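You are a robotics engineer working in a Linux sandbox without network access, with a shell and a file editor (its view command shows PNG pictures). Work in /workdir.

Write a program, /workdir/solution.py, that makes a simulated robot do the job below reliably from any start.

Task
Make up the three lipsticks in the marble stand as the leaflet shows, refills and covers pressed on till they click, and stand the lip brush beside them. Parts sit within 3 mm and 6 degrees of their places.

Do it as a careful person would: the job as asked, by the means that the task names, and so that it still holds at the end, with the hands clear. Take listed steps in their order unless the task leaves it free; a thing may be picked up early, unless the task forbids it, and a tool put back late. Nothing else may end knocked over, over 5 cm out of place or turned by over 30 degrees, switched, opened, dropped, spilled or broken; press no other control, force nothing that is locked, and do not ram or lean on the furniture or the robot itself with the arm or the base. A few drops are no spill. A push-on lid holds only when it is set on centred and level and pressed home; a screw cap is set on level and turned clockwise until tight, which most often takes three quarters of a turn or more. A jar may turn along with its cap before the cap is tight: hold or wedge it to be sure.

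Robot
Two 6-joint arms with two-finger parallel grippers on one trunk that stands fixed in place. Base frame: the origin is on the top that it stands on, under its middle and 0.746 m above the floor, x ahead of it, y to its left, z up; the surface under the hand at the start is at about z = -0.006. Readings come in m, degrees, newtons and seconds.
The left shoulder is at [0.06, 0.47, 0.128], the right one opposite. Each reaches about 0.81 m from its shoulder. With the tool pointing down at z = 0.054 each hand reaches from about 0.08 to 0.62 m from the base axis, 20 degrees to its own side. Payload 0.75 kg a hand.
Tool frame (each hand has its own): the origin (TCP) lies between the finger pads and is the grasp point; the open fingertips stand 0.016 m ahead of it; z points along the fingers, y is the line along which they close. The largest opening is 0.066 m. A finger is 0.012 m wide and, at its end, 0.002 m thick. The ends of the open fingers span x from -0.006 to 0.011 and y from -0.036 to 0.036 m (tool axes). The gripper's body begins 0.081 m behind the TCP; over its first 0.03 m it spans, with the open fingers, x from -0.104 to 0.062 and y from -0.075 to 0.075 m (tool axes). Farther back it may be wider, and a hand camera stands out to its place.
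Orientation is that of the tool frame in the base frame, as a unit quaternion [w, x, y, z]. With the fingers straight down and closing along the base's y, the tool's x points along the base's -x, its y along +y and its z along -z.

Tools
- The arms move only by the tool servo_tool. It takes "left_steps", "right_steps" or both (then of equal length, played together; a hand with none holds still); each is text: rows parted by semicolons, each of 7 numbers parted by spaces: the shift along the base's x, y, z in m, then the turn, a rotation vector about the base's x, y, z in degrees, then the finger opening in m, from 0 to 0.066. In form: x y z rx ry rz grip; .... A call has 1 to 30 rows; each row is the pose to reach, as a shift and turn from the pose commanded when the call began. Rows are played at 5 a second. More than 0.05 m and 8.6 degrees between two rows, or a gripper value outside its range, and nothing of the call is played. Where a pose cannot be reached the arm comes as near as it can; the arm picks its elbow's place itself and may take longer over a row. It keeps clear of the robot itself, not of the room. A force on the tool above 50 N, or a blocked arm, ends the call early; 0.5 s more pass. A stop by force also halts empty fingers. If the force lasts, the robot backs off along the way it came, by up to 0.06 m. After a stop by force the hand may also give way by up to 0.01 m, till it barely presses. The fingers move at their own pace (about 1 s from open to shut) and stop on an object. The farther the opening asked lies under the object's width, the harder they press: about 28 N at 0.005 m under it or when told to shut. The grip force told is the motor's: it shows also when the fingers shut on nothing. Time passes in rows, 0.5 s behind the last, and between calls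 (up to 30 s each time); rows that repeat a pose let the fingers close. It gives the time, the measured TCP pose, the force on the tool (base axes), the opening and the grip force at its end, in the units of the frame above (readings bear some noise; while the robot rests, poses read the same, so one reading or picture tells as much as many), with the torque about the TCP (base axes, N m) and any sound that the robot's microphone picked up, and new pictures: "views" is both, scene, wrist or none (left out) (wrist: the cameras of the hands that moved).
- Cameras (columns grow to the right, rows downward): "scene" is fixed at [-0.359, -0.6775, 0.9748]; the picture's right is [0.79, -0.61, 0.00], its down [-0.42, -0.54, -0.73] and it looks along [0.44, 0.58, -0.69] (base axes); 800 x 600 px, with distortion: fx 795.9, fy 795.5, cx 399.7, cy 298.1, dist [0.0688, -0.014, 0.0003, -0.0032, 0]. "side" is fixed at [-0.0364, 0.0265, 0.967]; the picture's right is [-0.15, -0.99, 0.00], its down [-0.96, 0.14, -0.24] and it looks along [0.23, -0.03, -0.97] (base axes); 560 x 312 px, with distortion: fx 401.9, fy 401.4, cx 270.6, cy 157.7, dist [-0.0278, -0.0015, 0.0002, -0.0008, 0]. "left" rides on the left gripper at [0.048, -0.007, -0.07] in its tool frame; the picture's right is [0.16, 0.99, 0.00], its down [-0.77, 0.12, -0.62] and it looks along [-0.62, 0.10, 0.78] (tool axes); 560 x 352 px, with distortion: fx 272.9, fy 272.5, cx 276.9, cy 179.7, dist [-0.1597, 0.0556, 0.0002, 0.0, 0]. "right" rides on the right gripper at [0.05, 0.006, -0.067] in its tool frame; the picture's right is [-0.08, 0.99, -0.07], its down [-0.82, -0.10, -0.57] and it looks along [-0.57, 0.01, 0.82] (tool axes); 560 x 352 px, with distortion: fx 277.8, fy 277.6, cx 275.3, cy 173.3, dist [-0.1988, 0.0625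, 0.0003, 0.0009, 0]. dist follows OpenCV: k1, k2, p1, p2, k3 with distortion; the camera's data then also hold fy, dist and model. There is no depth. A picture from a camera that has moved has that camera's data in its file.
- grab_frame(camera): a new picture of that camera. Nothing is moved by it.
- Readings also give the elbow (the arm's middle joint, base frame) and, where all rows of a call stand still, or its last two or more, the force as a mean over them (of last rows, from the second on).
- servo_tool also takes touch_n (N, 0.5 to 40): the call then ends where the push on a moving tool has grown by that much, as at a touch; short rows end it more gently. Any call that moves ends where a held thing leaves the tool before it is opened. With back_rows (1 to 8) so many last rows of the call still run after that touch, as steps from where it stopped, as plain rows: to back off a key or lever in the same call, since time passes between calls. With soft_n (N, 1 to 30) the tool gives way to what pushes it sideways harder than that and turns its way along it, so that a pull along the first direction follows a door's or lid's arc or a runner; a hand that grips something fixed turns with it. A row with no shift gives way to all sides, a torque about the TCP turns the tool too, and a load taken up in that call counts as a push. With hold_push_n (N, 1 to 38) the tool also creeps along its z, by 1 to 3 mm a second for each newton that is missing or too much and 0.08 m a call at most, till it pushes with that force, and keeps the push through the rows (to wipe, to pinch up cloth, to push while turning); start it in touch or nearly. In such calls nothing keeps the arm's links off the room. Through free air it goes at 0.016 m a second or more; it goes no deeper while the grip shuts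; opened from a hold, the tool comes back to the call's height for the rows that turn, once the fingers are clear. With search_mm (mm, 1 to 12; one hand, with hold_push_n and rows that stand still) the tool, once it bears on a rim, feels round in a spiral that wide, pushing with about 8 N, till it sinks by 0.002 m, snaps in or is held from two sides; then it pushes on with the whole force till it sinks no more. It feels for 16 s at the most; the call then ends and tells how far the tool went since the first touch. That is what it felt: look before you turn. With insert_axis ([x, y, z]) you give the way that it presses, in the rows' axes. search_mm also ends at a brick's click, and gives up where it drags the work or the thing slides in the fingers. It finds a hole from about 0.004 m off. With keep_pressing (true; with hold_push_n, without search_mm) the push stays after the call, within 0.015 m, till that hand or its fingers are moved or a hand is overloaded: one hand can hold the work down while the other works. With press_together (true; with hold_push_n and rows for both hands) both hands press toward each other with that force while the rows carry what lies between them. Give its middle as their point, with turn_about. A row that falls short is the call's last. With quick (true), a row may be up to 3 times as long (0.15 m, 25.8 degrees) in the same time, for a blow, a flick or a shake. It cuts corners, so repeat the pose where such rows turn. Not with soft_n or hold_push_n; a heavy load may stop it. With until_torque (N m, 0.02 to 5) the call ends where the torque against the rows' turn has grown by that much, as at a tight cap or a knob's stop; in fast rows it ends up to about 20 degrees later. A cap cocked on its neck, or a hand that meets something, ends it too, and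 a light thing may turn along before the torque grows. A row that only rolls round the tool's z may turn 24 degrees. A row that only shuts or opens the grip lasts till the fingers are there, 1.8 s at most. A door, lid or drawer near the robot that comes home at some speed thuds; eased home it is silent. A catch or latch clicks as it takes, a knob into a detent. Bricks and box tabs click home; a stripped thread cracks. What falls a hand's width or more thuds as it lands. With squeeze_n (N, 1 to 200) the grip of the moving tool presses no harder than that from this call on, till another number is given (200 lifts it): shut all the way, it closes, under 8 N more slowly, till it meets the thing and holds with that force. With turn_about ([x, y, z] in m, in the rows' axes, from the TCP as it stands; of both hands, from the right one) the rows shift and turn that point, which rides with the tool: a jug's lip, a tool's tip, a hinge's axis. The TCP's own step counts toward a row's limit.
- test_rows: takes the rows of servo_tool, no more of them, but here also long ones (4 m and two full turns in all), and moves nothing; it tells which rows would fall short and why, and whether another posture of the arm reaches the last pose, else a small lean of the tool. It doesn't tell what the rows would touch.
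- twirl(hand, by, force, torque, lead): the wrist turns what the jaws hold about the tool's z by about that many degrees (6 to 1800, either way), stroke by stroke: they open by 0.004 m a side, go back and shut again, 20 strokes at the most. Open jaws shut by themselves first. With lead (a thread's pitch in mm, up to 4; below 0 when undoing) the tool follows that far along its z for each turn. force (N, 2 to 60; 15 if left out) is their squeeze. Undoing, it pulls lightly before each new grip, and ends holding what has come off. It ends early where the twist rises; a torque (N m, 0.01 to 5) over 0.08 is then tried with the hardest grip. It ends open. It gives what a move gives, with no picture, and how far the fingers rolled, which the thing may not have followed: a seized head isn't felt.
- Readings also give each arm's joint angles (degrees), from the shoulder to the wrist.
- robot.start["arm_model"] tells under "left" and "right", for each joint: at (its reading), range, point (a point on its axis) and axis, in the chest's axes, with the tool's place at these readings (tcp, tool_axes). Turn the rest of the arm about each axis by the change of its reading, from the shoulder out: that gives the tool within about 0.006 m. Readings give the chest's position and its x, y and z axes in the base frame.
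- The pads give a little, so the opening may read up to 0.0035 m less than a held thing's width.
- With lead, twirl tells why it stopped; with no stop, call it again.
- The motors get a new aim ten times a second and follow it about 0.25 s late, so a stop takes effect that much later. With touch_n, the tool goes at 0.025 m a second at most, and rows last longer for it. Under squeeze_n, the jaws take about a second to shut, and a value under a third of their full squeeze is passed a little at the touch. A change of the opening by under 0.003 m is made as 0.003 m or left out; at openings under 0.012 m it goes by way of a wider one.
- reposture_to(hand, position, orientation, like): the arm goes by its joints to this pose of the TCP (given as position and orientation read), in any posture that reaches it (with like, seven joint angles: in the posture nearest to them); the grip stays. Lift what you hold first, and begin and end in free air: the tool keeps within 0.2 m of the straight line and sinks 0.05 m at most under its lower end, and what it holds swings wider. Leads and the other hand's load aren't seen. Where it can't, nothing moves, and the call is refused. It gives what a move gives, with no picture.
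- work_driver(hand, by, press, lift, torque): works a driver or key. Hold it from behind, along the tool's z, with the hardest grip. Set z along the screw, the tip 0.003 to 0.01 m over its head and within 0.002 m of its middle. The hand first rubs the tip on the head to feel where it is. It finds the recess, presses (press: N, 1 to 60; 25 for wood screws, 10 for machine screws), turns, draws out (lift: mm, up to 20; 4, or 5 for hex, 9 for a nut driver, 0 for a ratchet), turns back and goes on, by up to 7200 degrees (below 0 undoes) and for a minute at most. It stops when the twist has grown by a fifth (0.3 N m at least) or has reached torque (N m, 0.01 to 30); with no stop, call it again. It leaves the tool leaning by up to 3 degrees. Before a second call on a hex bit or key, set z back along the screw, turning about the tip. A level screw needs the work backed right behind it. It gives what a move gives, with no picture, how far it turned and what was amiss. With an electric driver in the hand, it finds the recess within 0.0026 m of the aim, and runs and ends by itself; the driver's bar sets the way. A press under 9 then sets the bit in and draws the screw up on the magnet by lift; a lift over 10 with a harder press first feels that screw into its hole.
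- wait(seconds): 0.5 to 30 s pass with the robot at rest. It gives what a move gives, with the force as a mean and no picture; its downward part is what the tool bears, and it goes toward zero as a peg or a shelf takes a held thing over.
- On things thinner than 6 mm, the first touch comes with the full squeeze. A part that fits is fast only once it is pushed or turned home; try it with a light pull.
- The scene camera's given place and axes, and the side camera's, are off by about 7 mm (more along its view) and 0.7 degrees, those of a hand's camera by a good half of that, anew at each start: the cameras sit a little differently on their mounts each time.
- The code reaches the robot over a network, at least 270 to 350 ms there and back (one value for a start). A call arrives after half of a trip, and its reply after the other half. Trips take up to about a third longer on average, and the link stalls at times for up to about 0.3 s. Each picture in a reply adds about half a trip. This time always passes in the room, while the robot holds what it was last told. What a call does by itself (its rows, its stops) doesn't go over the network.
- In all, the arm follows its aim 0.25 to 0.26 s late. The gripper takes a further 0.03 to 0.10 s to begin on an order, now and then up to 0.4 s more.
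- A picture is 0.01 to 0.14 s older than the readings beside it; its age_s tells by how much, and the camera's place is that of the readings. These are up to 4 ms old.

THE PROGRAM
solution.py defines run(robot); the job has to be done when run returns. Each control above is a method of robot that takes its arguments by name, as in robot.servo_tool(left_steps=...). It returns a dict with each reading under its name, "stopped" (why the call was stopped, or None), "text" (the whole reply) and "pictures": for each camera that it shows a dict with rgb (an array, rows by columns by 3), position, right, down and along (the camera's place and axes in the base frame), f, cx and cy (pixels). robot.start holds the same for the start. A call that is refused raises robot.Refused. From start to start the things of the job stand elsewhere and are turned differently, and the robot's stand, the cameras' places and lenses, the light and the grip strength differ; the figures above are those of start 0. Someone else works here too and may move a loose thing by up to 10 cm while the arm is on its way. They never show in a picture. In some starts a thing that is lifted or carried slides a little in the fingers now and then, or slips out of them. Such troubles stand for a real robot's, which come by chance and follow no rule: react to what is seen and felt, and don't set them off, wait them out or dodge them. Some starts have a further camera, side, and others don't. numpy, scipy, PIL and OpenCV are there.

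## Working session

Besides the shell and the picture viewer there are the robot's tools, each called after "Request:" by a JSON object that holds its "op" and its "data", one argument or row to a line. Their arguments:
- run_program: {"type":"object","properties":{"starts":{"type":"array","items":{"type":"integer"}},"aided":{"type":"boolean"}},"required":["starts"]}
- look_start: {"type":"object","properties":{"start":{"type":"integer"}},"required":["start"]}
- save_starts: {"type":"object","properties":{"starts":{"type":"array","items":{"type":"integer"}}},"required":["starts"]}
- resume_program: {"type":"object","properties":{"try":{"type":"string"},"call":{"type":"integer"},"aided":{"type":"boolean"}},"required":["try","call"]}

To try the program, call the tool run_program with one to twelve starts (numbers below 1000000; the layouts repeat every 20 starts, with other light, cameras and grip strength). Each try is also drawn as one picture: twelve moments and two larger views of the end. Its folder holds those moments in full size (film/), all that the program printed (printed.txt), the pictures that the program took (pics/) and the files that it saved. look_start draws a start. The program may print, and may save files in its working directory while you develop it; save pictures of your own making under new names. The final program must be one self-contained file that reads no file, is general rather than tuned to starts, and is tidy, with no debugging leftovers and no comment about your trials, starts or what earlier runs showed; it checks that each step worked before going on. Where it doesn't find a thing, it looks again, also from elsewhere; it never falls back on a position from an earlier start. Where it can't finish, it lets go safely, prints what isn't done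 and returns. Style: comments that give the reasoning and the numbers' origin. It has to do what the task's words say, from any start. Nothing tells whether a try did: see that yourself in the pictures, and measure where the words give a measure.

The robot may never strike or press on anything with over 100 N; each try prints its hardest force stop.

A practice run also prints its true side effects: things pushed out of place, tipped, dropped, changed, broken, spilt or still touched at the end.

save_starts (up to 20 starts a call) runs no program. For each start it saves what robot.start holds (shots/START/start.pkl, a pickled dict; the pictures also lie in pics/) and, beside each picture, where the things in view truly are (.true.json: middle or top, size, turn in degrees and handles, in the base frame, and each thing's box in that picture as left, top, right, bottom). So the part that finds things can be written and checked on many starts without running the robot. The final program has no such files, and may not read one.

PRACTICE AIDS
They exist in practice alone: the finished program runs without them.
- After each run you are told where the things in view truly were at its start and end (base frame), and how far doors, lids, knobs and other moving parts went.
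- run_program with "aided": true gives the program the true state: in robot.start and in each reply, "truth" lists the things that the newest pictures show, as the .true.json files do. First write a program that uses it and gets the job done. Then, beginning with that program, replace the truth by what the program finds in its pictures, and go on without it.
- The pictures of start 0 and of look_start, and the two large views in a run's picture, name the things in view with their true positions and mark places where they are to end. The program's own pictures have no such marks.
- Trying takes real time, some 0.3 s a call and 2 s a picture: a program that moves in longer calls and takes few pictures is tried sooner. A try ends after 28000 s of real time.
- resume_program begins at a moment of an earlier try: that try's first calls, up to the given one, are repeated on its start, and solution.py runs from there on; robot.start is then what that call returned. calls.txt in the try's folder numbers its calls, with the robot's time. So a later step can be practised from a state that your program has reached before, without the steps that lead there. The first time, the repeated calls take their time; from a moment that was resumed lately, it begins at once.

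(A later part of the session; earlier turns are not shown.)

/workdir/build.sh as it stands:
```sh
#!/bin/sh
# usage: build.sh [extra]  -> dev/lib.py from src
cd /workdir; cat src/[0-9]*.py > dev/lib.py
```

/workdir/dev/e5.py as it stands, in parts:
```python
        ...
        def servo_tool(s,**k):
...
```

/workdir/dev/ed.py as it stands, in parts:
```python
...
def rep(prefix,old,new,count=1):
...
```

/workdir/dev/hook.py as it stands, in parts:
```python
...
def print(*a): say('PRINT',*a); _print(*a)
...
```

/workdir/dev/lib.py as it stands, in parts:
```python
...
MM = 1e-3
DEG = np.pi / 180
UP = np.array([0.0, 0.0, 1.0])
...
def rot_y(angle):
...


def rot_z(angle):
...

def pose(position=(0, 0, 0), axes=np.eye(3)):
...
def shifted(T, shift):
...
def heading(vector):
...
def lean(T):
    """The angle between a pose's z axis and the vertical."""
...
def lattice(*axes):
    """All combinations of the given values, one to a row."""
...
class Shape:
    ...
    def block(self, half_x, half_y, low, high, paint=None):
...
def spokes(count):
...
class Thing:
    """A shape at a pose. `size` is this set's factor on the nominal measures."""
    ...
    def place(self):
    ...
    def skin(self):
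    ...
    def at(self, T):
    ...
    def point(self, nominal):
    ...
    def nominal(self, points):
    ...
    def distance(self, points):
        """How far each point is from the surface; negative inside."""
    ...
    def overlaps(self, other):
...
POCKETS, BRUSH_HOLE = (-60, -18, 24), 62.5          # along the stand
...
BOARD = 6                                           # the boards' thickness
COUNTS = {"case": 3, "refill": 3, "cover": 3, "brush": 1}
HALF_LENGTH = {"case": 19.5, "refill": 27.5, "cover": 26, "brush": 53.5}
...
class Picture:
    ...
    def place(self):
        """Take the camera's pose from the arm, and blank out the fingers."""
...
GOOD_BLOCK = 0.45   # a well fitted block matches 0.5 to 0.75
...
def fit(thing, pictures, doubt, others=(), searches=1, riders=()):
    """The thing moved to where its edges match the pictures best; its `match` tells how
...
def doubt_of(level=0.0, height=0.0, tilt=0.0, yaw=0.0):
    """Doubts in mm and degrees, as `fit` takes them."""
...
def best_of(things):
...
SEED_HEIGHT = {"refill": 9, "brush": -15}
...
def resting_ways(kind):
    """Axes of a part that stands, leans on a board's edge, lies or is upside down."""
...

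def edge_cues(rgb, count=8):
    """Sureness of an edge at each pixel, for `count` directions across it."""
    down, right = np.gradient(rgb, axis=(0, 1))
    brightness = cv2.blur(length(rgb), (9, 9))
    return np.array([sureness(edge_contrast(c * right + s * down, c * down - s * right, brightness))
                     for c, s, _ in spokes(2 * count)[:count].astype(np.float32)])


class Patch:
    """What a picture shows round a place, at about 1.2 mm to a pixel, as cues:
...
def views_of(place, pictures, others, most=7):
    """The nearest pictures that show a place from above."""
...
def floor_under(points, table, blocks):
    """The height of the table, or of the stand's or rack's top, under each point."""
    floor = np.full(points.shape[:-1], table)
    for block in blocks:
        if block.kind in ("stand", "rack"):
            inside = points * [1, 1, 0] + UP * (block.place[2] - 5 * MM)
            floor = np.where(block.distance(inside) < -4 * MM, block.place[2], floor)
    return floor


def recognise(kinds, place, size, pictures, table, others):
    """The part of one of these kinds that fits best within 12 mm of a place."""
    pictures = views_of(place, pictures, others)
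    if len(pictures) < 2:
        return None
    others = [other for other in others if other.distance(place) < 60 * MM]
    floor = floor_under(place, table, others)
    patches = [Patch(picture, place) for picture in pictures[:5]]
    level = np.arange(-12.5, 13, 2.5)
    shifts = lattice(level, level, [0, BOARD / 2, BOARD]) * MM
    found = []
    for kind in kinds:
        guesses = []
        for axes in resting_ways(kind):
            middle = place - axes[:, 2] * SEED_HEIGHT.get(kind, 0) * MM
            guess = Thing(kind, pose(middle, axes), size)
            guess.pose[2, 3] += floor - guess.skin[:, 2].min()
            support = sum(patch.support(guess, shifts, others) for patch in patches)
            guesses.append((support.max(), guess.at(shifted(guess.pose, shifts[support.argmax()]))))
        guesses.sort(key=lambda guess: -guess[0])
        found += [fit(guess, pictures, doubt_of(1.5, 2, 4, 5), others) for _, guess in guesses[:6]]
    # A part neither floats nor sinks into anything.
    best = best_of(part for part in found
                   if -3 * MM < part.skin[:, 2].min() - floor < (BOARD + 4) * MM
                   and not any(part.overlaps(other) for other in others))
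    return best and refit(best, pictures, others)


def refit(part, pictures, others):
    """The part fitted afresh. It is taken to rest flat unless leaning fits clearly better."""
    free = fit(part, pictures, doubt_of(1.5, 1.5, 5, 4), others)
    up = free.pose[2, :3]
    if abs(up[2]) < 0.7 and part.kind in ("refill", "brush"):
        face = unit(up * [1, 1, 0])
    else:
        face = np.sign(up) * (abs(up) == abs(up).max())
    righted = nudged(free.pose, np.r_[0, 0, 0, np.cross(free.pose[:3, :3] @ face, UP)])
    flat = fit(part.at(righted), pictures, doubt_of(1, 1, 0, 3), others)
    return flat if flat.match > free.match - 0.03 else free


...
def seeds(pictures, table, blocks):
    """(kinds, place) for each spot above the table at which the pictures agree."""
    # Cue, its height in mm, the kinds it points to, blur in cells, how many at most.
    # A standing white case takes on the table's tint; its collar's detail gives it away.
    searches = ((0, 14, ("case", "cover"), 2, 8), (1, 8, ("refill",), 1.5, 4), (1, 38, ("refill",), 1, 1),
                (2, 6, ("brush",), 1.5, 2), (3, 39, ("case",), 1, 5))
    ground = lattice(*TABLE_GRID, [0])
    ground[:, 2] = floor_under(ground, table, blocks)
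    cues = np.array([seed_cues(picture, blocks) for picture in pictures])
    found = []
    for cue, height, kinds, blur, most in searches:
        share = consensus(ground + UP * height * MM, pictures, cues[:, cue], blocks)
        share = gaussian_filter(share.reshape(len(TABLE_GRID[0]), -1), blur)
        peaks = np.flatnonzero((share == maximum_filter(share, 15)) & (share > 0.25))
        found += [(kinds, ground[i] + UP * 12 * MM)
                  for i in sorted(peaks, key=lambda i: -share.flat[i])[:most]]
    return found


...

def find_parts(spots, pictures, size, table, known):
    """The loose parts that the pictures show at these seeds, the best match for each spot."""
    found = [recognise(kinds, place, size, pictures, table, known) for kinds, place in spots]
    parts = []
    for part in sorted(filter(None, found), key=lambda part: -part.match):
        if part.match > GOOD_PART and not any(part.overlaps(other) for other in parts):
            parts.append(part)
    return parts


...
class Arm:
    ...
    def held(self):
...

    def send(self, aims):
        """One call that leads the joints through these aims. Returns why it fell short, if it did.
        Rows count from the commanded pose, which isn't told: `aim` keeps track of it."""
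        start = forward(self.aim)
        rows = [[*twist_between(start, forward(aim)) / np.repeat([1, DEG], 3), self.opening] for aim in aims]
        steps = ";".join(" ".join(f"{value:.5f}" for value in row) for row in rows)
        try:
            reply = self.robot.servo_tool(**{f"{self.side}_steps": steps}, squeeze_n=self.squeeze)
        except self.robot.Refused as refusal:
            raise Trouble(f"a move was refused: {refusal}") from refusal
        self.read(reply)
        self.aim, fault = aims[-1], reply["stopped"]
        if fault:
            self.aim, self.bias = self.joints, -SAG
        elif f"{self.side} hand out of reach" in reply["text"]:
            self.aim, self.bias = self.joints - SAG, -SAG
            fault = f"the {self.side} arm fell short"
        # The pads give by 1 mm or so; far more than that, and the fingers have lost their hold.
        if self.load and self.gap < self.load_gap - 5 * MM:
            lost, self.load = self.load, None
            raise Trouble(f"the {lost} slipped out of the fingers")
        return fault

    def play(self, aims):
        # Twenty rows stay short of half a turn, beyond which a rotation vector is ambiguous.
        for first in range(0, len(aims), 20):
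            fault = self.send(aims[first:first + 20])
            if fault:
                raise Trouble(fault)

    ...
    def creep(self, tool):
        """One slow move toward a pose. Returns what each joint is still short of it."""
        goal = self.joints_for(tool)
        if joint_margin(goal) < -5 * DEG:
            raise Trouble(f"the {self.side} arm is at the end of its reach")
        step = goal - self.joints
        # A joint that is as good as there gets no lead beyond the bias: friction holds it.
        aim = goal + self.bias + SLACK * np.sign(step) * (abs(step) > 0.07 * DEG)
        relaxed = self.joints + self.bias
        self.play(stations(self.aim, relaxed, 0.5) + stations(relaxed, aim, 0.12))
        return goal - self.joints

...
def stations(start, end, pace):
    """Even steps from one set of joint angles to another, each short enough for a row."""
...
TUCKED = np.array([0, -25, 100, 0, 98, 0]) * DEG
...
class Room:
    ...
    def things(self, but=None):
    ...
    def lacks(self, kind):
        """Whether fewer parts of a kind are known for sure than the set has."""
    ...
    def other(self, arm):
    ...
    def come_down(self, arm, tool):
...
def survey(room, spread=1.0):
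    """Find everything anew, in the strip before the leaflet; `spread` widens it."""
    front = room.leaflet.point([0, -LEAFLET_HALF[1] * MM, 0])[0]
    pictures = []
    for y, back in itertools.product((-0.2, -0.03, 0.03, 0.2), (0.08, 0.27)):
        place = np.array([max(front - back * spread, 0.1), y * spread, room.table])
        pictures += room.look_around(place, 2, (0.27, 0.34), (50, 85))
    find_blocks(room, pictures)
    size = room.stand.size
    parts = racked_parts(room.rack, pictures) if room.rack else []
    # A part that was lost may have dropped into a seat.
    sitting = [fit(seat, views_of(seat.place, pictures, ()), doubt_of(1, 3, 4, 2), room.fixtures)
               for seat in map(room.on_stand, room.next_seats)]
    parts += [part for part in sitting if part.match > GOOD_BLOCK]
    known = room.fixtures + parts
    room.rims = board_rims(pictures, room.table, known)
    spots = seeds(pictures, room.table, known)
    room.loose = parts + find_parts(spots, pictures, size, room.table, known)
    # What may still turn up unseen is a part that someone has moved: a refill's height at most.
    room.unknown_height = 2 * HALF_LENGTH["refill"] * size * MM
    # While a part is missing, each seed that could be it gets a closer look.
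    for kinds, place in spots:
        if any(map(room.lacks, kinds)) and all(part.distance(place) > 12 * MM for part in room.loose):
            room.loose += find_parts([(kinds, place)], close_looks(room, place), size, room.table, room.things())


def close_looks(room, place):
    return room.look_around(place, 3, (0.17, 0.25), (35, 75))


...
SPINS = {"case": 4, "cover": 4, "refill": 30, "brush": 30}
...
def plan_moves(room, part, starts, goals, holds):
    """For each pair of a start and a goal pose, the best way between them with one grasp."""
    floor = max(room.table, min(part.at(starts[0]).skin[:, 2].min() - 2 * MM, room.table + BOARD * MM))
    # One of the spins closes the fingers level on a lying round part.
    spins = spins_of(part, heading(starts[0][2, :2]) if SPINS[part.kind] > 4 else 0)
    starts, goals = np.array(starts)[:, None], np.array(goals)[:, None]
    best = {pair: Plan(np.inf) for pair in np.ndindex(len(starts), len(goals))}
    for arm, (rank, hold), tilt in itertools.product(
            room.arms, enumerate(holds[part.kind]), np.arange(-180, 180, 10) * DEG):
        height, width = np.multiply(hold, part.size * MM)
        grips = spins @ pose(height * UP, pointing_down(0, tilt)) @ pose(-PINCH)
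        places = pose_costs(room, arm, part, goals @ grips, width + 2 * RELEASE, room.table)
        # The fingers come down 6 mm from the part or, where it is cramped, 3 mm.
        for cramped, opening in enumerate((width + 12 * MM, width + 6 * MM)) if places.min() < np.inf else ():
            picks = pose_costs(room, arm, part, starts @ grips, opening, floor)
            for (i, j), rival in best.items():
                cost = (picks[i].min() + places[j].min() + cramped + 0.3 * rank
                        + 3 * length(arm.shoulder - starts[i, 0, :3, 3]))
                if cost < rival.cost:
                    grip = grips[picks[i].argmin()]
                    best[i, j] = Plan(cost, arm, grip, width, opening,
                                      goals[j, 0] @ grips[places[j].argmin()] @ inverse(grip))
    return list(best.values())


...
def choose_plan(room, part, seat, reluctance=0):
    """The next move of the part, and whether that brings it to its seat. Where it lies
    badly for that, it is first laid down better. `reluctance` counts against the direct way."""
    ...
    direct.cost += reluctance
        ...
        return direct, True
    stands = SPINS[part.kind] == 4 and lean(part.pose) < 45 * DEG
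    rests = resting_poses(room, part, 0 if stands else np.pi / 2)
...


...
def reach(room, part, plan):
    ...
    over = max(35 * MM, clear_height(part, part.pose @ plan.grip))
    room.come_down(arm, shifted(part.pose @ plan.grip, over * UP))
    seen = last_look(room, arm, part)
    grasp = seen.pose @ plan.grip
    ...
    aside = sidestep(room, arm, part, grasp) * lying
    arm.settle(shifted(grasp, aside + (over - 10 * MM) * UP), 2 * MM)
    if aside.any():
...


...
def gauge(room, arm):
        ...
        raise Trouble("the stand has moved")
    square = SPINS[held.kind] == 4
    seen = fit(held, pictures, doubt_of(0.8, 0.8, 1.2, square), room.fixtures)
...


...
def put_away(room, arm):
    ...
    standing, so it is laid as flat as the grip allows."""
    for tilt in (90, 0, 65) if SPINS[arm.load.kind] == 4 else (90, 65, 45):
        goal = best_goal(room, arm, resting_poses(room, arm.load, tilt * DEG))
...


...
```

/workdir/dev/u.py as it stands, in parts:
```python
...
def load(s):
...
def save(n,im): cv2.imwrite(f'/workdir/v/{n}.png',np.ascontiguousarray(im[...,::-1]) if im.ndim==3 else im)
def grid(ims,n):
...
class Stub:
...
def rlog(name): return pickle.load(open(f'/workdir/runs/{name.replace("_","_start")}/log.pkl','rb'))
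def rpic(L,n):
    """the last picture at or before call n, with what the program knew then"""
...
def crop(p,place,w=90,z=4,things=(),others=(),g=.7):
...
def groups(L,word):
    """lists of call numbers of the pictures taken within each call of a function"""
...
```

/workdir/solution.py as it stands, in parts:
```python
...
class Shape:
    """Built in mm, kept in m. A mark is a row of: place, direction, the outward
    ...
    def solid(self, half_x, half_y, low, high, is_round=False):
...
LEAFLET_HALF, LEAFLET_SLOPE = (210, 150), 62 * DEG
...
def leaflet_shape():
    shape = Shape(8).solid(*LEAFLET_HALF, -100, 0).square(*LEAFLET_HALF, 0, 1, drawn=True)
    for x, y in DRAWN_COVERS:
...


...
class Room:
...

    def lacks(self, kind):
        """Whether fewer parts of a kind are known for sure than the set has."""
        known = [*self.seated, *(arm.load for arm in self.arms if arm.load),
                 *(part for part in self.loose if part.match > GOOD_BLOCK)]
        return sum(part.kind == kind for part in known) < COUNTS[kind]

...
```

View /workdir/v/a.png

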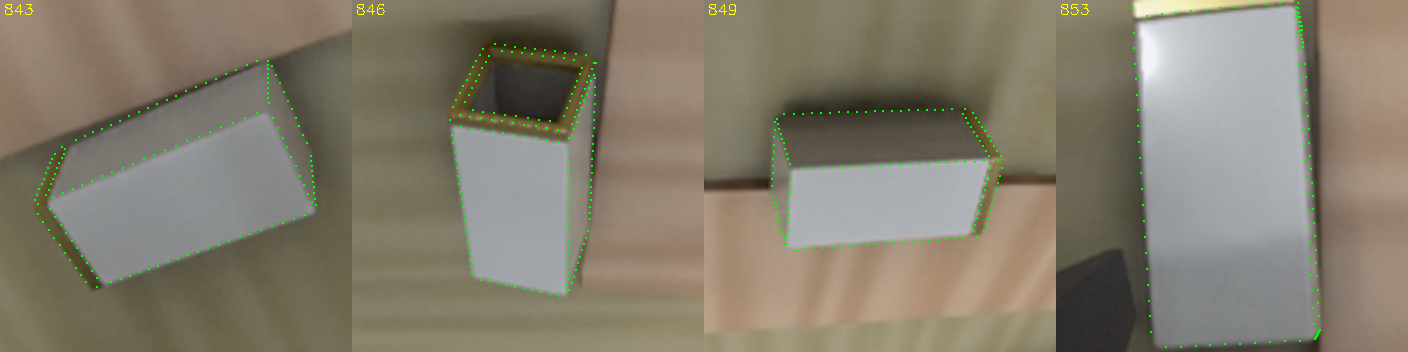

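```bash
cd /workdir/dev && export OMP_NUM_THREADS=1 OPENBLAS_NUM_THREADS=1 && python - <<'E'
from ed import *
rep('52','''def edge_cues(''','''def tumbled_ways(kind):
    """Axes of a part that leans any way, in steps of 12 degrees."""
    spins = (0, 20, -20) if kind in ("case", "cover") else (0,)
    return [rot_z(heading(spoke)) @ rot_y(tilt) @ rot_z(spin * DEG)
            for tilt in np.arange(6, 180, 12) * DEG for spoke in spokes(round(30 * np.sin(tilt))) for spin in spins]


def edge_cues(''')
block('52','def recognise(','def refit(','''def candidates(kind, place, size, pictures, others, ways, lifts, floor=None):
    """The best few fits of a part within 12 mm of a place, turned in these ways. It is tried
    at each of the `lifts` (mm), which count from the floor if one is given."""
    patches = [Patch(picture, place) for picture in pictures[:5]]
    level = np.arange(-12.5, 13, 2.5)
    shifts = lattice(level, level, lifts) * MM
    guesses = []
    for axes in ways:
        guess = Thing(kind, pose(place - axes[:, 2] * SEED_HEIGHT.get(kind, 0) * MM, axes), size)
        if floor is not None:
            guess.pose[2, 3] += floor - guess.skin[:, 2].min()
        support = sum(patch.support(guess, shifts, others) for patch in patches)
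        guesses.append((support.max(), guess.at(shifted(guess.pose, shifts[support.argmax()]))))
    guesses.sort(key=lambda guess: -guess[0])
    return [fit(guess, pictures, doubt_of(1.5, 2, 4, 5), others) for _, guess in guesses[:6]]


def recognise(kinds, place, size, pictures, table, others, tumbled=False):
    """The part of one of these kinds that fits best near a place. A `tumbled`
    one may lean on something, or stick in a hole."""
    pictures = views_of(place, pictures, others)
    if len(pictures) < 2:
        return None
    others = [other for other in others if other.distance(place) < 60 * MM]
    floor = floor_under(place, table, others)
    found = []
    for kind in kinds:
        search = partial(candidates, kind, place, size, pictures, others)
        # A part at rest neither floats nor sinks into anything.
        found += [part for part in search(resting_ways(kind), [0, BOARD / 2, BOARD], floor)
                  if -3 * MM < part.skin[:, 2].min() - floor < (BOARD + 4) * MM
                  and not any(part.overlaps(other) for other in others)]
        if tumbled:
            found += [part for part in search(tumbled_ways(kind), np.arange(-7.5, 40, 2.5))
                      if part.edge_match > TT]
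    best = best_of(found)
    return best and refit(best, pictures, others)


TT=0
''')
E
(cd .. && ./build.sh) && cat > t40.py <<'E'
from u import *
import lib,time
from lib import *
from multiprocessing import Pool
def one(a):
    run,kind,use=a
    L=rlog(run); g=groups(L,'report')[0] if use=='rep' else groups(L,'survey')[1][:16]
    P=[rpic(L,n) for n in g]; p=P[-1]; st=fit(p.stand,P,doubt_of(2,0,0,2)); others=[st]+[t for t in p.things if t is not p.stand]; o=run+' '+kind+' '+use; ims=[]
    for x in (*POCKETS,BRUSH_HOLE):
        t0=time.time(); place=st.point(np.array([x,0,12])*MM)
        r=recognise([kind],place,st.size,P,p.d['table'],others,True)
        o+=' | '+('None' if r is None else '%.2f e%.2f %s l%d'%(r.match,r.edge_match,(st.nominal(r.place)/MM).round(),lean(r.pose)/DEG))+' %.0fs'%(time.time()-t0)
        v=(views_of(place,P,others) or P)[0]; ims.append(crop(v,place,80,3,[r] if r else []))
    return o,ims
with Pool(2) as p: R=p.map(one,[(r,k,u) for r in ('017_25','017_28') for k,u in (('case','rep'),('case','sur'),('cover','rep'),('refill','rep'),('brush','rep'))])
for o,_ in R: print(o)
save('a',grid([i for o,ims in R if ' case' in o for i in ims],4))
E
python t40.py
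```

```text
017_25 case rep | 0.74 e0.66 [-60.   0.   4.] l0 2s | 0.70 e0.65 [-8. -5. 13.] l89 3s | 0.38 e0.24 [26. -5.  5.] l89 3s | 0.55 e0.41 [68. 12.  4.] l145 2s
017_25 case sur | 0.63 e0.58 [-60.   0.   4.] l0 5s | 0.72 e0.65 [-8. -5. 12.] l89 5s | 0.35 e0.26 [ 22. -10.  13.] l89 5s | 0.38 e0.23 [72.  4.  9.] l171 5s
017_25 cover rep | 0.47 e0.42 [-51.   2.   9.] l71 2s | 0.50 e0.43 [-23.  -1.  12.] l89 4s | 0.40 e0.32 [33.  5. 28.] l138 3s | 0.58 e0.47 [67. 10.  5.] l34 2s
017_25 refill rep | 0.73 e0.46 [-66.  -6.   5.] l150 1s | 0.26 e0.28 [-43.   1.  16.] l108 1s | 0.26 e0.23 [22. -1.  9.] l143 1s | 0.34 e0.29 [69. -0. 57.] l145 1s
017_25 brush rep | 0.42 e0.41 [-74. -23.  -8.] l138 1s | 0.27 e0.31 [-31.   7.  -4.] l129 2s | 0.41 e0.45 [ 39. -10. -13.] l147 2s | 0.37 e0.40 [87.  8.  7.] l112 1s
017_28 case rep | 0.67 e0.56 [-60.  -0.   4.] l0 3s | 0.66 e0.55 [-13.   0.   9.] l46 3s | 0.43 e0.31 [16.  1.  7.] l107 3s | 0.39 e0.22 [ 51. -10.   3.] l158 3s
017_28 case sur | 0.70 e0.60 [-60.  -0.   4.] l0 5s | 0.68 e0.58 [-12.   0.   9.] l45 5s | 0.39 e0.24 [18.  1. 12.] l85 5s | 0.36 e0.17 [49. -5.  7.] l165 5s
017_28 cover rep | 0.50 e0.40 [-47.   3.   7.] l136 3s | 0.47 e0.37 [-18.   0.   4.] l134 3s | 0.46 e0.35 [ 26. -13.  12.] l38 3s | 0.49 e0.39 [ 63. -11.   7.] l82 3s
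017_28 refill rep | 0.42 e0.38 [-61.  -7.  11.] l147 1s | 0.29 e0.23 [-6. -4. 13.] l177 1s | 0.34 e0.40 [ 5. -3.  8.] l147 1s | 0.16 e0.32 [62. -1. -6.] l0 1s
017_28 brush rep | 0.37 e0.41 [-84.  -4.  -2.] l134 2s | 0.26 e0.31 [-2.  1. 17.] l147 2s | 0.25 e0.28 [34.  5. -1.] l122 2s | 0.17 e0.20 [44.  8. 21.] l41 2s
```

View /workdir/v/a.png

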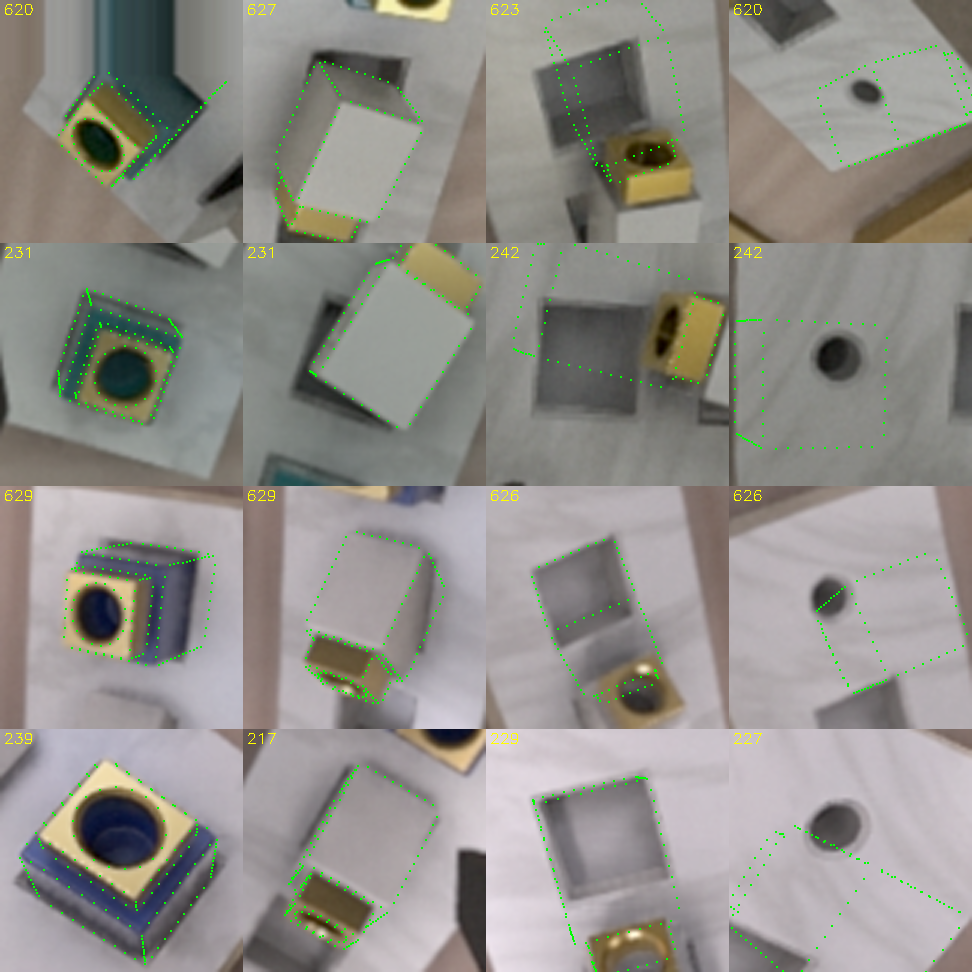

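```bash
cd /workdir/dev && export OMP_NUM_THREADS=1 OPENBLAS_NUM_THREADS=1 && python - <<'E'
from ed import *
rep('52','''        if tumbled:
            found += [part for part in search(tumbled_ways(kind), np.arange(-7.5, 40, 2.5))
                      if part.edge_match > TT]
''','''        # With so many ways to try, chance alone can make the edges match by nearly 0.5.
        found += [part for part in search(tumbled_ways(kind) if tumbled else (), np.arange(-7.5, 40, 2.5))
                  if part.edge_match > 0.5
                  and not any(part.overlaps(other) for other in others if other.kind not in BLOCKS)]
''')
rep('52','TT=0\n','')
rep('52','''        if block.kind in ("stand", "rack"):
            inside''','''        if block.kind in BLOCKS:
            inside''')
rep('52','''if kind in ("case", "cover") else (0,)''','''if kind in SQUARES else (0,)''')
rep('52','''if abs(up[2]) < 0.7 and part.kind in ("refill", "brush"):''','''if abs(up[2]) < 0.7 and part.kind not in SQUARES:''')
rep('52','''(0, 14, ("case", "cover"), 2, 8)''','''(0, 14, SQUARES, 2, 8)''')
rep('35','''COUNTS = {''','''BLOCKS, SQUARES = ("stand", "rack"), ("case", "cover")
COUNTS = {''')
rep('52','''def find_parts(spots, pictures, size, table, known):''','''def find_parts(spots, pictures, size, table, known, tumbled=False):''')
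rep('52','''recognise(kinds, place, size, pictures, table, known) for''','''recognise(kinds, place, size, pictures, table, known, tumbled) for''')
block('70','    # While a part is missing, each seed','def close_looks','''    seek_missing(room, spots, pictures)


def seek_missing(room, spots, pictures):
    """While a part is missing, look closer at each seed that could be it. Last comes
    all of the stand's top, since white lacquer leaves no seed on the marble."""
    def add(kinds, place, views):
        room.loose += find_parts([(kinds, place)], views, room.stand.size, room.table, room.things(), True)

    for kinds, place in spots:
        if any(map(room.lacks, kinds)) and all(part.distance(place) > 12 * MM for part in room.loose):
            add(kinds, place, close_looks(room, place))
    for place in room.stand.point(lattice(np.linspace(-72, 72, 7), [-12, 12], [12]) * MM):
        add(list(filter(room.lacks, COUNTS)), place, pictures)


''')
rep('80','''    room.come_down(arm, shifted(part.pose @ plan.grip, over * UP))
''','''    # They come down along a square part's sides, or one would catch on it where it leans.
    closing = (part.pose @ plan.grip)[:3, 1]
    up = UP - closing * closing[2] * (part.kind in SQUARES)
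    room.come_down(arm, shifted(part.pose @ plan.grip, over * up / up[2]))
''')
rep('80','''aside + (over - 10 * MM) * UP), 2 * MM)''','''aside + (over - 10 * MM) * up / up[2]), 2 * MM)''')
rep('80','    # They come down along','    # The fingers come down along')
rep('75','if SPINS[part.kind] > 4 else 0)','if part.kind not in SQUARES else 0)')
rep('75','stands = SPINS[part.kind] == 4 and','stands = part.kind in SQUARES and')
rep('85','square = SPINS[held.kind] == 4','square = held.kind in SQUARES')
rep('90','if SPINS[arm.load.kind] == 4 else','if arm.load.kind in SQUARES else')
rep('60','def send(self, aims):','def send(self, aims, **options):')
rep('60','''reply = self.robot.servo_tool(**{f"{self.side}_steps": steps}, squeeze_n=self.squeeze)''','''reply = self.robot.servo_tool(**{f"{self.side}_steps": steps}, squeeze_n=self.squeeze, **options)''')
rep('60','def play(self, aims):','def play(self, aims, **options):')
rep('60','self.send(aims[first:first + 20])','self.send(aims[first:first + 20], **options)')
rep('60','''        self.play(stations(self.aim, relaxed, 0.5) + stations(relaxed, aim, 0.12))
''','''        # Friction and a fingertip that rests on a board add up to some 20 N; 30 is a collision.
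        self.play(stations(self.aim, relaxed, 0.5) + stations(relaxed, aim, 0.12), touch_n=30)
''')
E
(cd .. && ./build.sh) && cat t35.py; cat > t41.py <<'E'
from u import *
import lib,time
from lib import *
from multiprocessing import Pool
def one(run):
    L=rlog(run); g=groups(L,'survey')[1][:16]
    P=[rpic(L,n) for n in g]; p=P[-1]
    room=Room(Stub(L[0]['start'])); room.table=p.d['table']; room.unknown_height=.06
    get=lambda k:next((t for t in p.things if t.kind==k),None)
    room.stand,room.rack,room.leaflet=map(get,('stand','rack','leaflet')); room.loose=[t for t in p.things if t.kind in COUNTS]
    for t in room.loose: t.match=.7
    for a in room.arms: a.joints=TUCKED.copy()
    n=len(room.loose); t0=time.time(); seek_missing(room,[],P); o=run+' %.0fs'%(time.time()-t0)
    for r in room.loose[n:]:
        pl,direct=choose_plan(room,r,room.stand.pose@pose([-.018,0,.0035]))
        o+=' %s %.2f e%.2f %s l%d'%(r,r.match,r.edge_match,(room.stand.nominal(r.place)/MM).round(),lean(r.pose)/DEG)+' %s %s c%.1f'%(direct,pl.arm.side,pl.cost)
    room.loose=[t for t in room.loose if room.stand.distance(t.place)<.02]; n=len(room.loose); room.lacks=lambda k:k in SQUARES; seek_missing(room,[],P)
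    return o+' false: %s'%[(str(t),t.match,t.edge_match,room.stand.nominal(t.place)) for t in room.loose[n:]]
with Pool(2) as p: print(*p.map(one,('017_25','017_28')),sep='\n')
E
python t41.py
```

```text
# replay calibration + first survey from a log
import sys,time; from u import *
import lib; from lib import *
np.set_printoptions(precision=1)
for run in sys.argv[1:]:
    L=rlog(run); room=Room(Stub(L[0]['start'])); A={a.side:a for a in room.arms}
    def pics(ns):
        P=[rpic(L,n) for n in ns]
        for p in P: A[p.arm.side].white=p.arm.white; p.arm=A[p.arm.side]; p.place()
        return P
    g=groups(L,'survey')[0]; C=pics(groups(L,'calibrate_arms')[-1]); stand=C[0].stand
    fits=[(p,spot_stand(p,stand.place[2],[stand.size])) for p in C]; S=[Sighting(stand,p,s) for p,s in fits if s.match>GOOD_BLOCK]; calibrate(room.arms,S)
    room.stand=stand; room.sightings=sightings_of(stand.at(stand.pose),[p.place() for p in C]); room.table=stand.point([0,0,-.03])[2]
    P=pics(g); room.leaflet=[t for t in P[0].things if t.kind=='leaflet'][0]
    it=iter([P]+[[]]*40); room.look_around=lambda *a:(print("close",(a[0]*1e3).round()) if a[1]==3 else 0,next(it))[1]; t0=time.time(); survey(room); T=truth_at(L,0,g[-1]); st=[t for t in T if 'stand' in t['name']][0]
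    print(run,'%.0fs size %.3f/%.3f'%(time.time()-t0,room.stand.size,st['size'][0]/.17),'stand %.2f rack %.2f leaf %.2f'%tuple(fit(b,P,doubt_of(1,1,0,1),room.things(but=b) if 0 else ()).match for b in (room.stand,room.rack,room.leaflet)),*['%s%.2f'%(p.kind[:2],p.match) for p in room.loose])
    print('  err',*[min((p.place-t['centre'] for t in T if t['name'].endswith(p.kind)),key=length).__mul__(1e3).round().astype(int) for p in room.loose])
017_25 25s case 0.71 e0.65 [-8. -5. 12.] l89 False left c1.5 false: [('cover', np.float64(0.5200079006786503), np.float64(0.4131957190348516), array([-0.0234, -0.0017,  0.0122])), ('cover', np.float64(0.3092429494934598), np.float64(0.17829686483771529), array([ 0.0292, -0.0157,  0.0171])), ('cover', np.float64(0.33668864286718136), np.float64(0.2077968983753173), array([0.059 , 0.0044, 0.014 ]))]
017_28 23s case 0.70 e0.60 [-13.   0.   9.] l46 True right c4.5 false: [('cover', np.float64(0.4149198837799909), np.float64(0.3332402319011532), array([-0.0599, -0.0222,  0.0115])), ('cover', np.float64(0.3242247747374195), np.float64(0.14941448595690973), array([ 0.0413, -0.0011,  0.0131]))]
```

```bash
cd /workdir/dev && export OMP_NUM_THREADS=1 OPENBLAS_NUM_THREADS=1 && python - <<'E'
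from ed import *
block('70','    seek_missing(room, spots, pictures)\n','def close_looks','''    # Once a kind is complete, further weak matches for it are mistakes.
    room.loose = [part for part in room.loose if part.match > GOOD_BLOCK or room.lacks(part.kind)]
    seek_missing(room, spots, pictures)


def seek_missing(room, spots, pictures):
    """While a part is missing, look closer at each seed that could be it, then all over the stand."""
    def found(kinds, place, views):
        return find_parts([(kinds, place)], views, room.stand.size, room.table, room.things(), tumbled=True)

    for kinds, place in spots:
        if any(map(room.lacks, kinds)) and all(part.distance(place) > 12 * MM for part in room.loose):
            room.loose += found(kinds, place, close_looks(room, place))
    # Marble passes for white lacquer: a white part leaves no seed on it, and only edges count.
    for place in room.stand.point(lattice(np.linspace(-72, 72, 7), [-12, 12], [12]) * MM):
        missing = list(filter(room.lacks, COUNTS))
        room.loose += [part for part in found(missing, place, pictures) if part.edge_match > GOOD_BLOCK]


''')
E
(cd .. && ./build.sh) && python t41.py && (python t35.py 017_25 017_28 013_10 & python t35.py 017_34 013_21 012_18; wait) | cut -c1-260
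```

```text
017_25 25s case 0.71 e0.65 [-8. -5. 12.] l89 False left c1.5 false: []
017_28 23s case 0.70 e0.60 [-13.   0.   9.] l46 True right c4.5 false: []
017_25 21s size 0.944/0.947 stand 0.76 rack 0.59 leaf 0.70 re0.81 re0.80 re0.75 br0.78 ca0.74 co0.71 co0.69 ca0.65 co0.61 ca0.45
  err [ 3  1 -1] [ 3  1 -1] [ 3  0 -1] [ 3  1 -1] [3 1 0] [ 4  1 -1] [3 1 0] [3 1 0] [4 0 0] [244 -57  -6]
017_28 19s size 1.024/1.024 stand 0.77 rack 0.62 leaf 0.71 re0.79 re0.75 br0.79 co0.74 ca0.71 re0.69 co0.69 co0.69 ca0.56 ca0.47
  err [ 1 -1  0] [ 1 -1  0] [ 1 -1  0] [ 0 -1  0] [ 1 -1  0] [ 1 -1  0] [ 1 -1  0] [ 1 -1  0] [ 1 -1  0] [ 1 -1  0]
013_10 22s size 1.012/1.018 stand 0.77 rack 0.69 leaf 0.75 re0.78 br0.87 ca0.78 re0.76 co0.76 co0.73 re0.73 ca0.69 co0.67 ca0.49
  err [-4  0 -2] [-4  0 -1] [-5  0  0] [-3 -1 -1] [-4  0  0] [-3  0  0] [-4  0  0] [-4 -1  0] [-3  0  0] [-4 -1  0]
017_34 84s size 1.038/1.041 stand 0.74 rack 0.69 leaf 0.67 re0.75 br0.82 co0.76 re0.72 co0.70 ca0.69 co0.68 re0.68 ca0.61 ca0.42
  err [-7  3  0] [-6  3  0] [-5  3  0] [-7  2  1] [-5  2  0] [-8  2  1] [-6  2 -1] [-6  4  1] [-7  1  1] [-8  3  2]
013_21 18s size 1.072/1.076 stand 0.75 rack 0.77 leaf 0.70 br0.82 re0.74 ca0.73 re0.71 co0.71 re0.71 co0.69 co0.66 ca0.64 ca0.47
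  err [-4  0 -1] [-4  1  0] [-3  0  1] [-3  0  0] [-4  0  0] [-3  0  0] [-4  0 -1] [-4  1  0] [-3  0  1] [-3  0  0]
012_18 20s size 0.984/0.988 stand 0.79 rack 0.66 leaf 0.72 re0.74 br0.84 re0.77 co0.74 co0.73 ca0.73 ca0.71 re0.67 co0.64 ca0.50
  err [ 4  1 -1] [4 2 0] [3 1 0] [5 1 0] [ 4  1 -1] [ 2  1 -1] [2 1 0] [ 4  0 -1] [5 0 0] [2 0 0]
```

```bash
cd /workdir && cat src/10_geometry.py src/20_kinematics.py src/53_leaflet.py src/55_calibration.py | tail -n +22; cat mk.sh
```

```text
# ---------------------------------------------------------------------------
# Poses (4 x 4 matrices)
# ---------------------------------------------------------------------------

def turn(vector):
    return cv2.Rodrigues(np.array(vector, float))[0]


def rot_x(angle):
    return turn([angle, 0, 0])


def rot_y(angle):
    return turn([0, angle, 0])


def rot_z(angle):
    return turn([0, 0, angle])


def pose(position=(0, 0, 0), axes=np.eye(3)):
    T = np.eye(4)
    T[:3, :3], T[:3, 3] = axes, position
    return T


def inverse(T):
    return np.linalg.inv(T)


def carry(T, points):
    return np.asarray(points) @ T[:3, :3].T + T[:3, 3]


def shifted(T, shift):
    T = T.copy()
    T[..., :3, 3] += shift
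    return T


def nudged(T, twist):
    """T shifted by twist[:3] and turned about its own origin by twist[3:]."""
    return pose(T[:3, 3] + twist[:3], turn(twist[3:]) @ T[:3, :3])


def twist_between(A, B):
    """The twist that nudges A into B."""
    return np.r_[B[:3, 3] - A[:3, 3], Rotation.from_matrix(B[:3, :3] @ A[:3, :3].T).as_rotvec()]


def length(vectors):
    return np.linalg.norm(vectors, axis=-1)


def unit(vectors):
    return vectors / np.maximum(length(vectors), 1e-12)[..., None]


def heading(vector):
    return np.arctan2(vector[1], vector[0])


def wrapped(angle):
    return (angle + np.pi) % (2 * np.pi) - np.pi


def lean(T):
    """The angle between a pose's z axis and the vertical."""
    return np.arccos(np.clip(T[2, 2], -1, 1))


def lattice(*axes):
    """All combinations of the given values, one to a row."""
    return np.stack(np.meshgrid(*axes, indexing="ij"), -1).reshape(-1, len(axes))


# ---------------------------------------------------------------------------
# Kinematics. Joints: waist, shoulder, elbow, forearm roll, wrist, tool roll.
# ---------------------------------------------------------------------------

# Link lengths and joint ranges follow from robot.start["arm_model"]. The ranges
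# are narrowed to keep off the stops, the stretched elbow (11 degrees) and the
# straight wrist, where small moves of the tool need large ones of the joints.
UPPER_ARM = np.array([0.05955, 0.0, 0.3])
FOREARM = 0.3
HAND = 0.1997
JOINT_LOW = np.array([-130, -90, 22, -110, 14, -169]) * DEG
JOINT_HIGH = np.array([130, 66, 165, 110, 122, 169]) * DEG


def joint_frames(q):
    """The origin and axes behind each joint, measured from the shoulder."""
    waist = rot_z(q[0])
    upper = waist @ rot_y(q[1])
    fore = upper @ rot_y(q[2])
    rolled = fore @ rot_z(q[3])
    bent = rolled @ rot_y(q[4])
    elbow = upper @ UPPER_ARM
    wrist = elbow + FOREARM * fore[:, 2]
    origins = np.array([0 * elbow, 0 * elbow, elbow, wrist, wrist, wrist + HAND * bent[:, 2]])
    return origins, [waist, upper, fore, rolled, bent, bent @ rot_z(q[5])]


def forward(q):
    origins, axes = joint_frames(q)
    return pose(origins[-1], axes[-1])


def jacobian(q):
    """The tool's twist for each joint's turn, one to a column."""
    origins, axes = joint_frames(q)
    about = np.array([R[:, k] for R, k in zip(axes, (2, 1, 1, 2, 1, 2))])
    return np.c_[np.cross(about, origins[-1] - origins), about].T


def backward(T):
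    """Joint angles (elbow up, wrist bent down) for one or many poses; NaN if too far."""
    R = T[..., :3, :3]
    wrist = T[..., :3, 3] - HAND * R[..., 2]
    upper, crook = length(UPPER_ARM), np.arctan2(UPPER_ARM[0], UPPER_ARM[2])
    cosine = (length(wrist) ** 2 - upper ** 2 - FOREARM ** 2) / (2 * upper * FOREARM)
    bend = np.where(abs(cosine) < 1, np.arccos(np.clip(cosine, -1, 1)), np.nan)
    waist = np.arctan2(wrist[..., 1], wrist[..., 0])
    slope = (np.arctan2(length(wrist[..., :2]), wrist[..., 2])
             - np.arctan2(FOREARM * np.sin(bend), upper + FOREARM * np.cos(bend)))
    out = np.stack([np.cos(waist), np.sin(waist), 0 * waist], -1)
    fore_z = out * np.sin(slope + bend)[..., None] + UP * np.cos(slope + bend)[..., None]
    fore_y = np.cross(UP, out)
    M = np.stack([np.cross(fore_y, fore_z), fore_y, fore_z], -2) @ R
    return np.stack([waist, slope - crook, bend + crook, np.arctan2(M[..., 1, 2], M[..., 0, 2]),
                     np.arccos(np.clip(M[..., 2, 2], -1, 1)),
                     np.arctan2(M[..., 2, 1], -M[..., 2, 0])], -1)


def joint_margin(q):
    """How far the worst joint is inside its range; negative if outside or out of reach."""
    return np.nan_to_num(np.minimum(q - JOINT_LOW, JOINT_HIGH - q).min(-1), nan=-1.0)


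def pointing_down(yaw, tilt=0.0):
    """Tool axes with the camera looking toward `yaw`; `tilt` swings the camera's side up."""
    return rot_z(yaw) @ rot_y(np.pi + tilt)


# ---------------------------------------------------------------------------
# The leaflet
# ---------------------------------------------------------------------------

def spot_leaflet(pictures, table):
    """The leaflet, as a white sheet that faces the robot with wood before and beside its foot."""
    upright = pose(axes=rot_z(-np.pi / 2) @ rot_x(LEAFLET_SLOPE)) @ pose([0, LEAFLET_HALF[1] * MM, 0])
    across = np.arange(-195, 196, 39)
    paper = carry(upright, lattice(across, [-141, -125, -40], [0]) * MM)
    wood = np.r_[lattice([-12, -30], across, [0]), lattice([0, 15, 30, 45], [-230, 230], [0])] * MM
    feet = lattice(np.arange(0.25, 0.65, 0.01), np.arange(-0.3, 0.3, 0.015), [table])
    whites = [whiteness(p.rgb / p.white).astype(np.float32) - 0.4 for p in pictures]
    best = (-np.inf,)
    for yaw in np.arange(-24, 25, 3) * DEG:
        scores = 0
        for picture, white in zip(pictures, whites):
            for sign, points in ((1, paper), (-1, wood)):
                pixels = picture.project(feet[:, None] + points @ rot_z(yaw).T)
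                scores += sign * sample(white * picture.clear, pixels, cv2.BORDER_CONSTANT).sum(1)
        best = max(best, (scores.max(), yaw, scores.argmax()))
    return Thing("leaflet", pose(feet[best[2]], rot_z(best[1])) @ upright)


def fit_leaflet(guesses, pictures, doubt, others):
    """The leaflet near one of the guesses. Its long edges fit as well when it is off
    sideways, so the fit starts from several places along them."""
    starts = [guess.at(guess.pose @ pose([aside * MM, 0, 0])) for guess in guesses for aside in range(-75, 76, 25)]
    return best_of(fit(start, pictures, doubt, others, searches=2) for start in starts)


def drawn_shades(leaflet, picture, places, half):
    """The ink at these places of the sheet against its paper; None if they are not in sight."""
    span = np.linspace(-half, half, 15)
    spots = np.c_[places, np.zeros(len(places))][:, None] + lattice(span, span, [0])
    inked = picture.project(leaflet.point(spots * MM))
    blank = picture.project(leaflet.point((spots + [0, 25 if places[0][1] > 0 else 43, 0]) * MM))
    if not (picture.shows(inked).all() and picture.shows(blank).all()):
        return None
    paper = np.median(picture.colours(blank), axis=(0, 1))
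    # A drawn refill is thin: the fifth of the spot with the least green is its ink.
    return [ink[ink[:, 1] <= np.percentile(ink[:, 1], 20)].mean(0) / paper
            for ink in picture.colours(inked)]


# ---------------------------------------------------------------------------
# Calibration. The hands truly lie degrees off their readings, but steadily so:
# the arms learn their errors from pictures of the stand taken from all sides.
# ---------------------------------------------------------------------------

# How far each unknown may be off, after the robot's description.
ARM_DOUBT = np.r_[[2.5 * DEG] * 6,                  # the joints' zeros
                  [5 * MM] * 3, [0.4 * DEG] * 3,    # the camera on its bracket
                  [2 * MM] * 3, [0.5 * DEG] * 3]    # the arm's foot
BLOCK_DOUBT = doubt_of(100, 100, 0, 10)
SIZE_DOUBT = 0.1


class Sighting:
    """Where a picture shows the border of a block's top, its one crisp edge
    (the holes are chamfered). `seen` is the block as fitted in this picture alone."""

    def __init__(self, block, picture, seen, others=()):
        self.block, self.picture = block, picture
        outline = Outline(seen, picture, others, 4)
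        offsets, weights = nearest_edges(outline.contrast, np.zeros(len(outline.pixels)), 1.2)
        half = block.shape.solids[0][1]
        crisp = ((weights > 0.3) & (outline.nominal[:, 2] == 0)
                 & (abs(outline.nominal) > half - MM)[:, :2].any(1))
        self.nominal, self.across = outline.nominal[crisp], outline.across[crisp]
        self.pixels = outline.pixels[crisp] + self.across * offsets[crisp, None]

    def misses(self):
        """By how many pixels the present calibration misses each point."""
        arm = self.picture.arm
        camera = arm.tool_at(self.picture.joints) @ arm.mount
        return ((self.picture.project(self.block.point(self.nominal), camera) - self.pixels) * self.across).sum(1)


def sightings_of(block, pictures, others=()):
    """Sightings of a block whose pose is known to a few mm."""
    fits = [(p, fit(block, [p], doubt_of(2, 2, 0.7, 0.7), others))
            for p in pictures if p.shows(p.project(block.skin)).mean() > 0.5]
    return [Sighting(block, p, seen, others) for p, seen in fits if seen.match > GOOD_BLOCK]


def calibrate(arms, sightings):
    """Set the arms' errors, and the blocks' poses and size, so that the sightings agree."""
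    poses = {sighting.block: sighting.block.pose for sighting in sightings}
    size, split = sightings[0].block.size, len(arms) * len(ARM_DOUBT)

    def cost(amounts):
        for arm, errors in zip(arms, amounts[:split].reshape(len(arms), -1) * ARM_DOUBT):
            arm.zeros = errors[:6]
            arm.mount = nudged(arm.told_mount, errors[6:12])
            arm.foot = nudged(pose(arm.shoulder), errors[12:])
        for block, errors in zip(poses, amounts[split:-1].reshape(len(poses), -1)):
            block.pose, block.size = nudged(poses[block], BLOCK_DOUBT @ errors), size + SIZE_DOUBT * amounts[-1]
        # Misses of over half a pixel weigh less, so that a wrong picture stands out.
        off = np.concatenate([sighting.misses() for sighting in sightings])
        return np.r_[2 * off / (1 + (off / 0.5) ** 2) ** 0.3, amounts]

    start = np.zeros(split + len(poses) * BLOCK_DOUBT.shape[1] + 1)
    cost(least_squares(cost, start, ftol=1e-4, max_nfev=60).x)
#!/bin/sh
# usage: mk.sh [dev files...] -> solution.py
cd /workdir; ./build.sh; cat dev/lib.py "$@" > solution.py; python -c "import solution"
```

```bash
cd /workdir/dev && export OMP_NUM_THREADS=1 OPENBLAS_NUM_THREADS=1 && python - <<'E'
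from ed import *
rep('70','''    # Once a kind is complete, further weak matches for it are mistakes.
    room.loose = [part for part in room.loose if part.match > GOOD_BLOCK or room.lacks(part.kind)]
''','''    # Where far better matches make a kind complete, a weak one is a mistake.
    room.loose = [part for part in room.loose if room.lacks(part.kind, part.match + 0.2)]
''')
rep('65','''    def lacks(self, kind):
        """Whether fewer parts of a kind are known for sure than the set has."""''','''    def lacks(self, kind, sure=GOOD_BLOCK):
        """Whether fewer parts of a kind are known than the set has. A loose one has to match by `sure`."""''')
rep('65','if part.match > GOOD_BLOCK)]','if part.match > sure)]')
rep('35','''    shape = Shape(8).solid(*LEAFLET_HALF, -100, 0)''','''    # The space behind it, with its prop, counts as solid.
    shape = Shape(8).solid(*LEAFLET_HALF, -250, 0)''')
E
(cd .. && ./build.sh) && (python t35.py 017_25 & python t35.py 017_28; wait) | cut -c1-260; cd .. && ./mk.sh dev/hook.py && grep -n "TEST=" solution.py
```

```text
017_28 20s size 1.024/1.024 stand 0.77 rack 0.62 leaf 0.71 re0.79 re0.75 br0.79 co0.74 ca0.71 re0.69 co0.69 co0.69 ca0.56 ca0.47
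  err [ 1 -1  0] [ 1 -1  0] [ 1 -1  0] [ 0 -1  0] [ 1 -1  0] [ 1 -1  0] [ 1 -1  0] [ 1 -1  0] [ 1 -1  0] [ 1 -1  0]
close [564. 177.   3.]
017_25 89s size 0.944/0.947 stand 0.76 rack 0.59 leaf 0.70 re0.81 re0.80 re0.75 br0.78 ca0.74 co0.71 co0.69 ca0.65 co0.61 ca0.42
  err [ 3  1 -1] [ 3  1 -1] [ 3  0 -1] [ 3  1 -1] [3 1 0] [ 4  1 -1] [3 1 0] [3 1 0] [4 0 0] [2 0 0]
2277:TOPTEST=False
2278:DROPTEST=True
```

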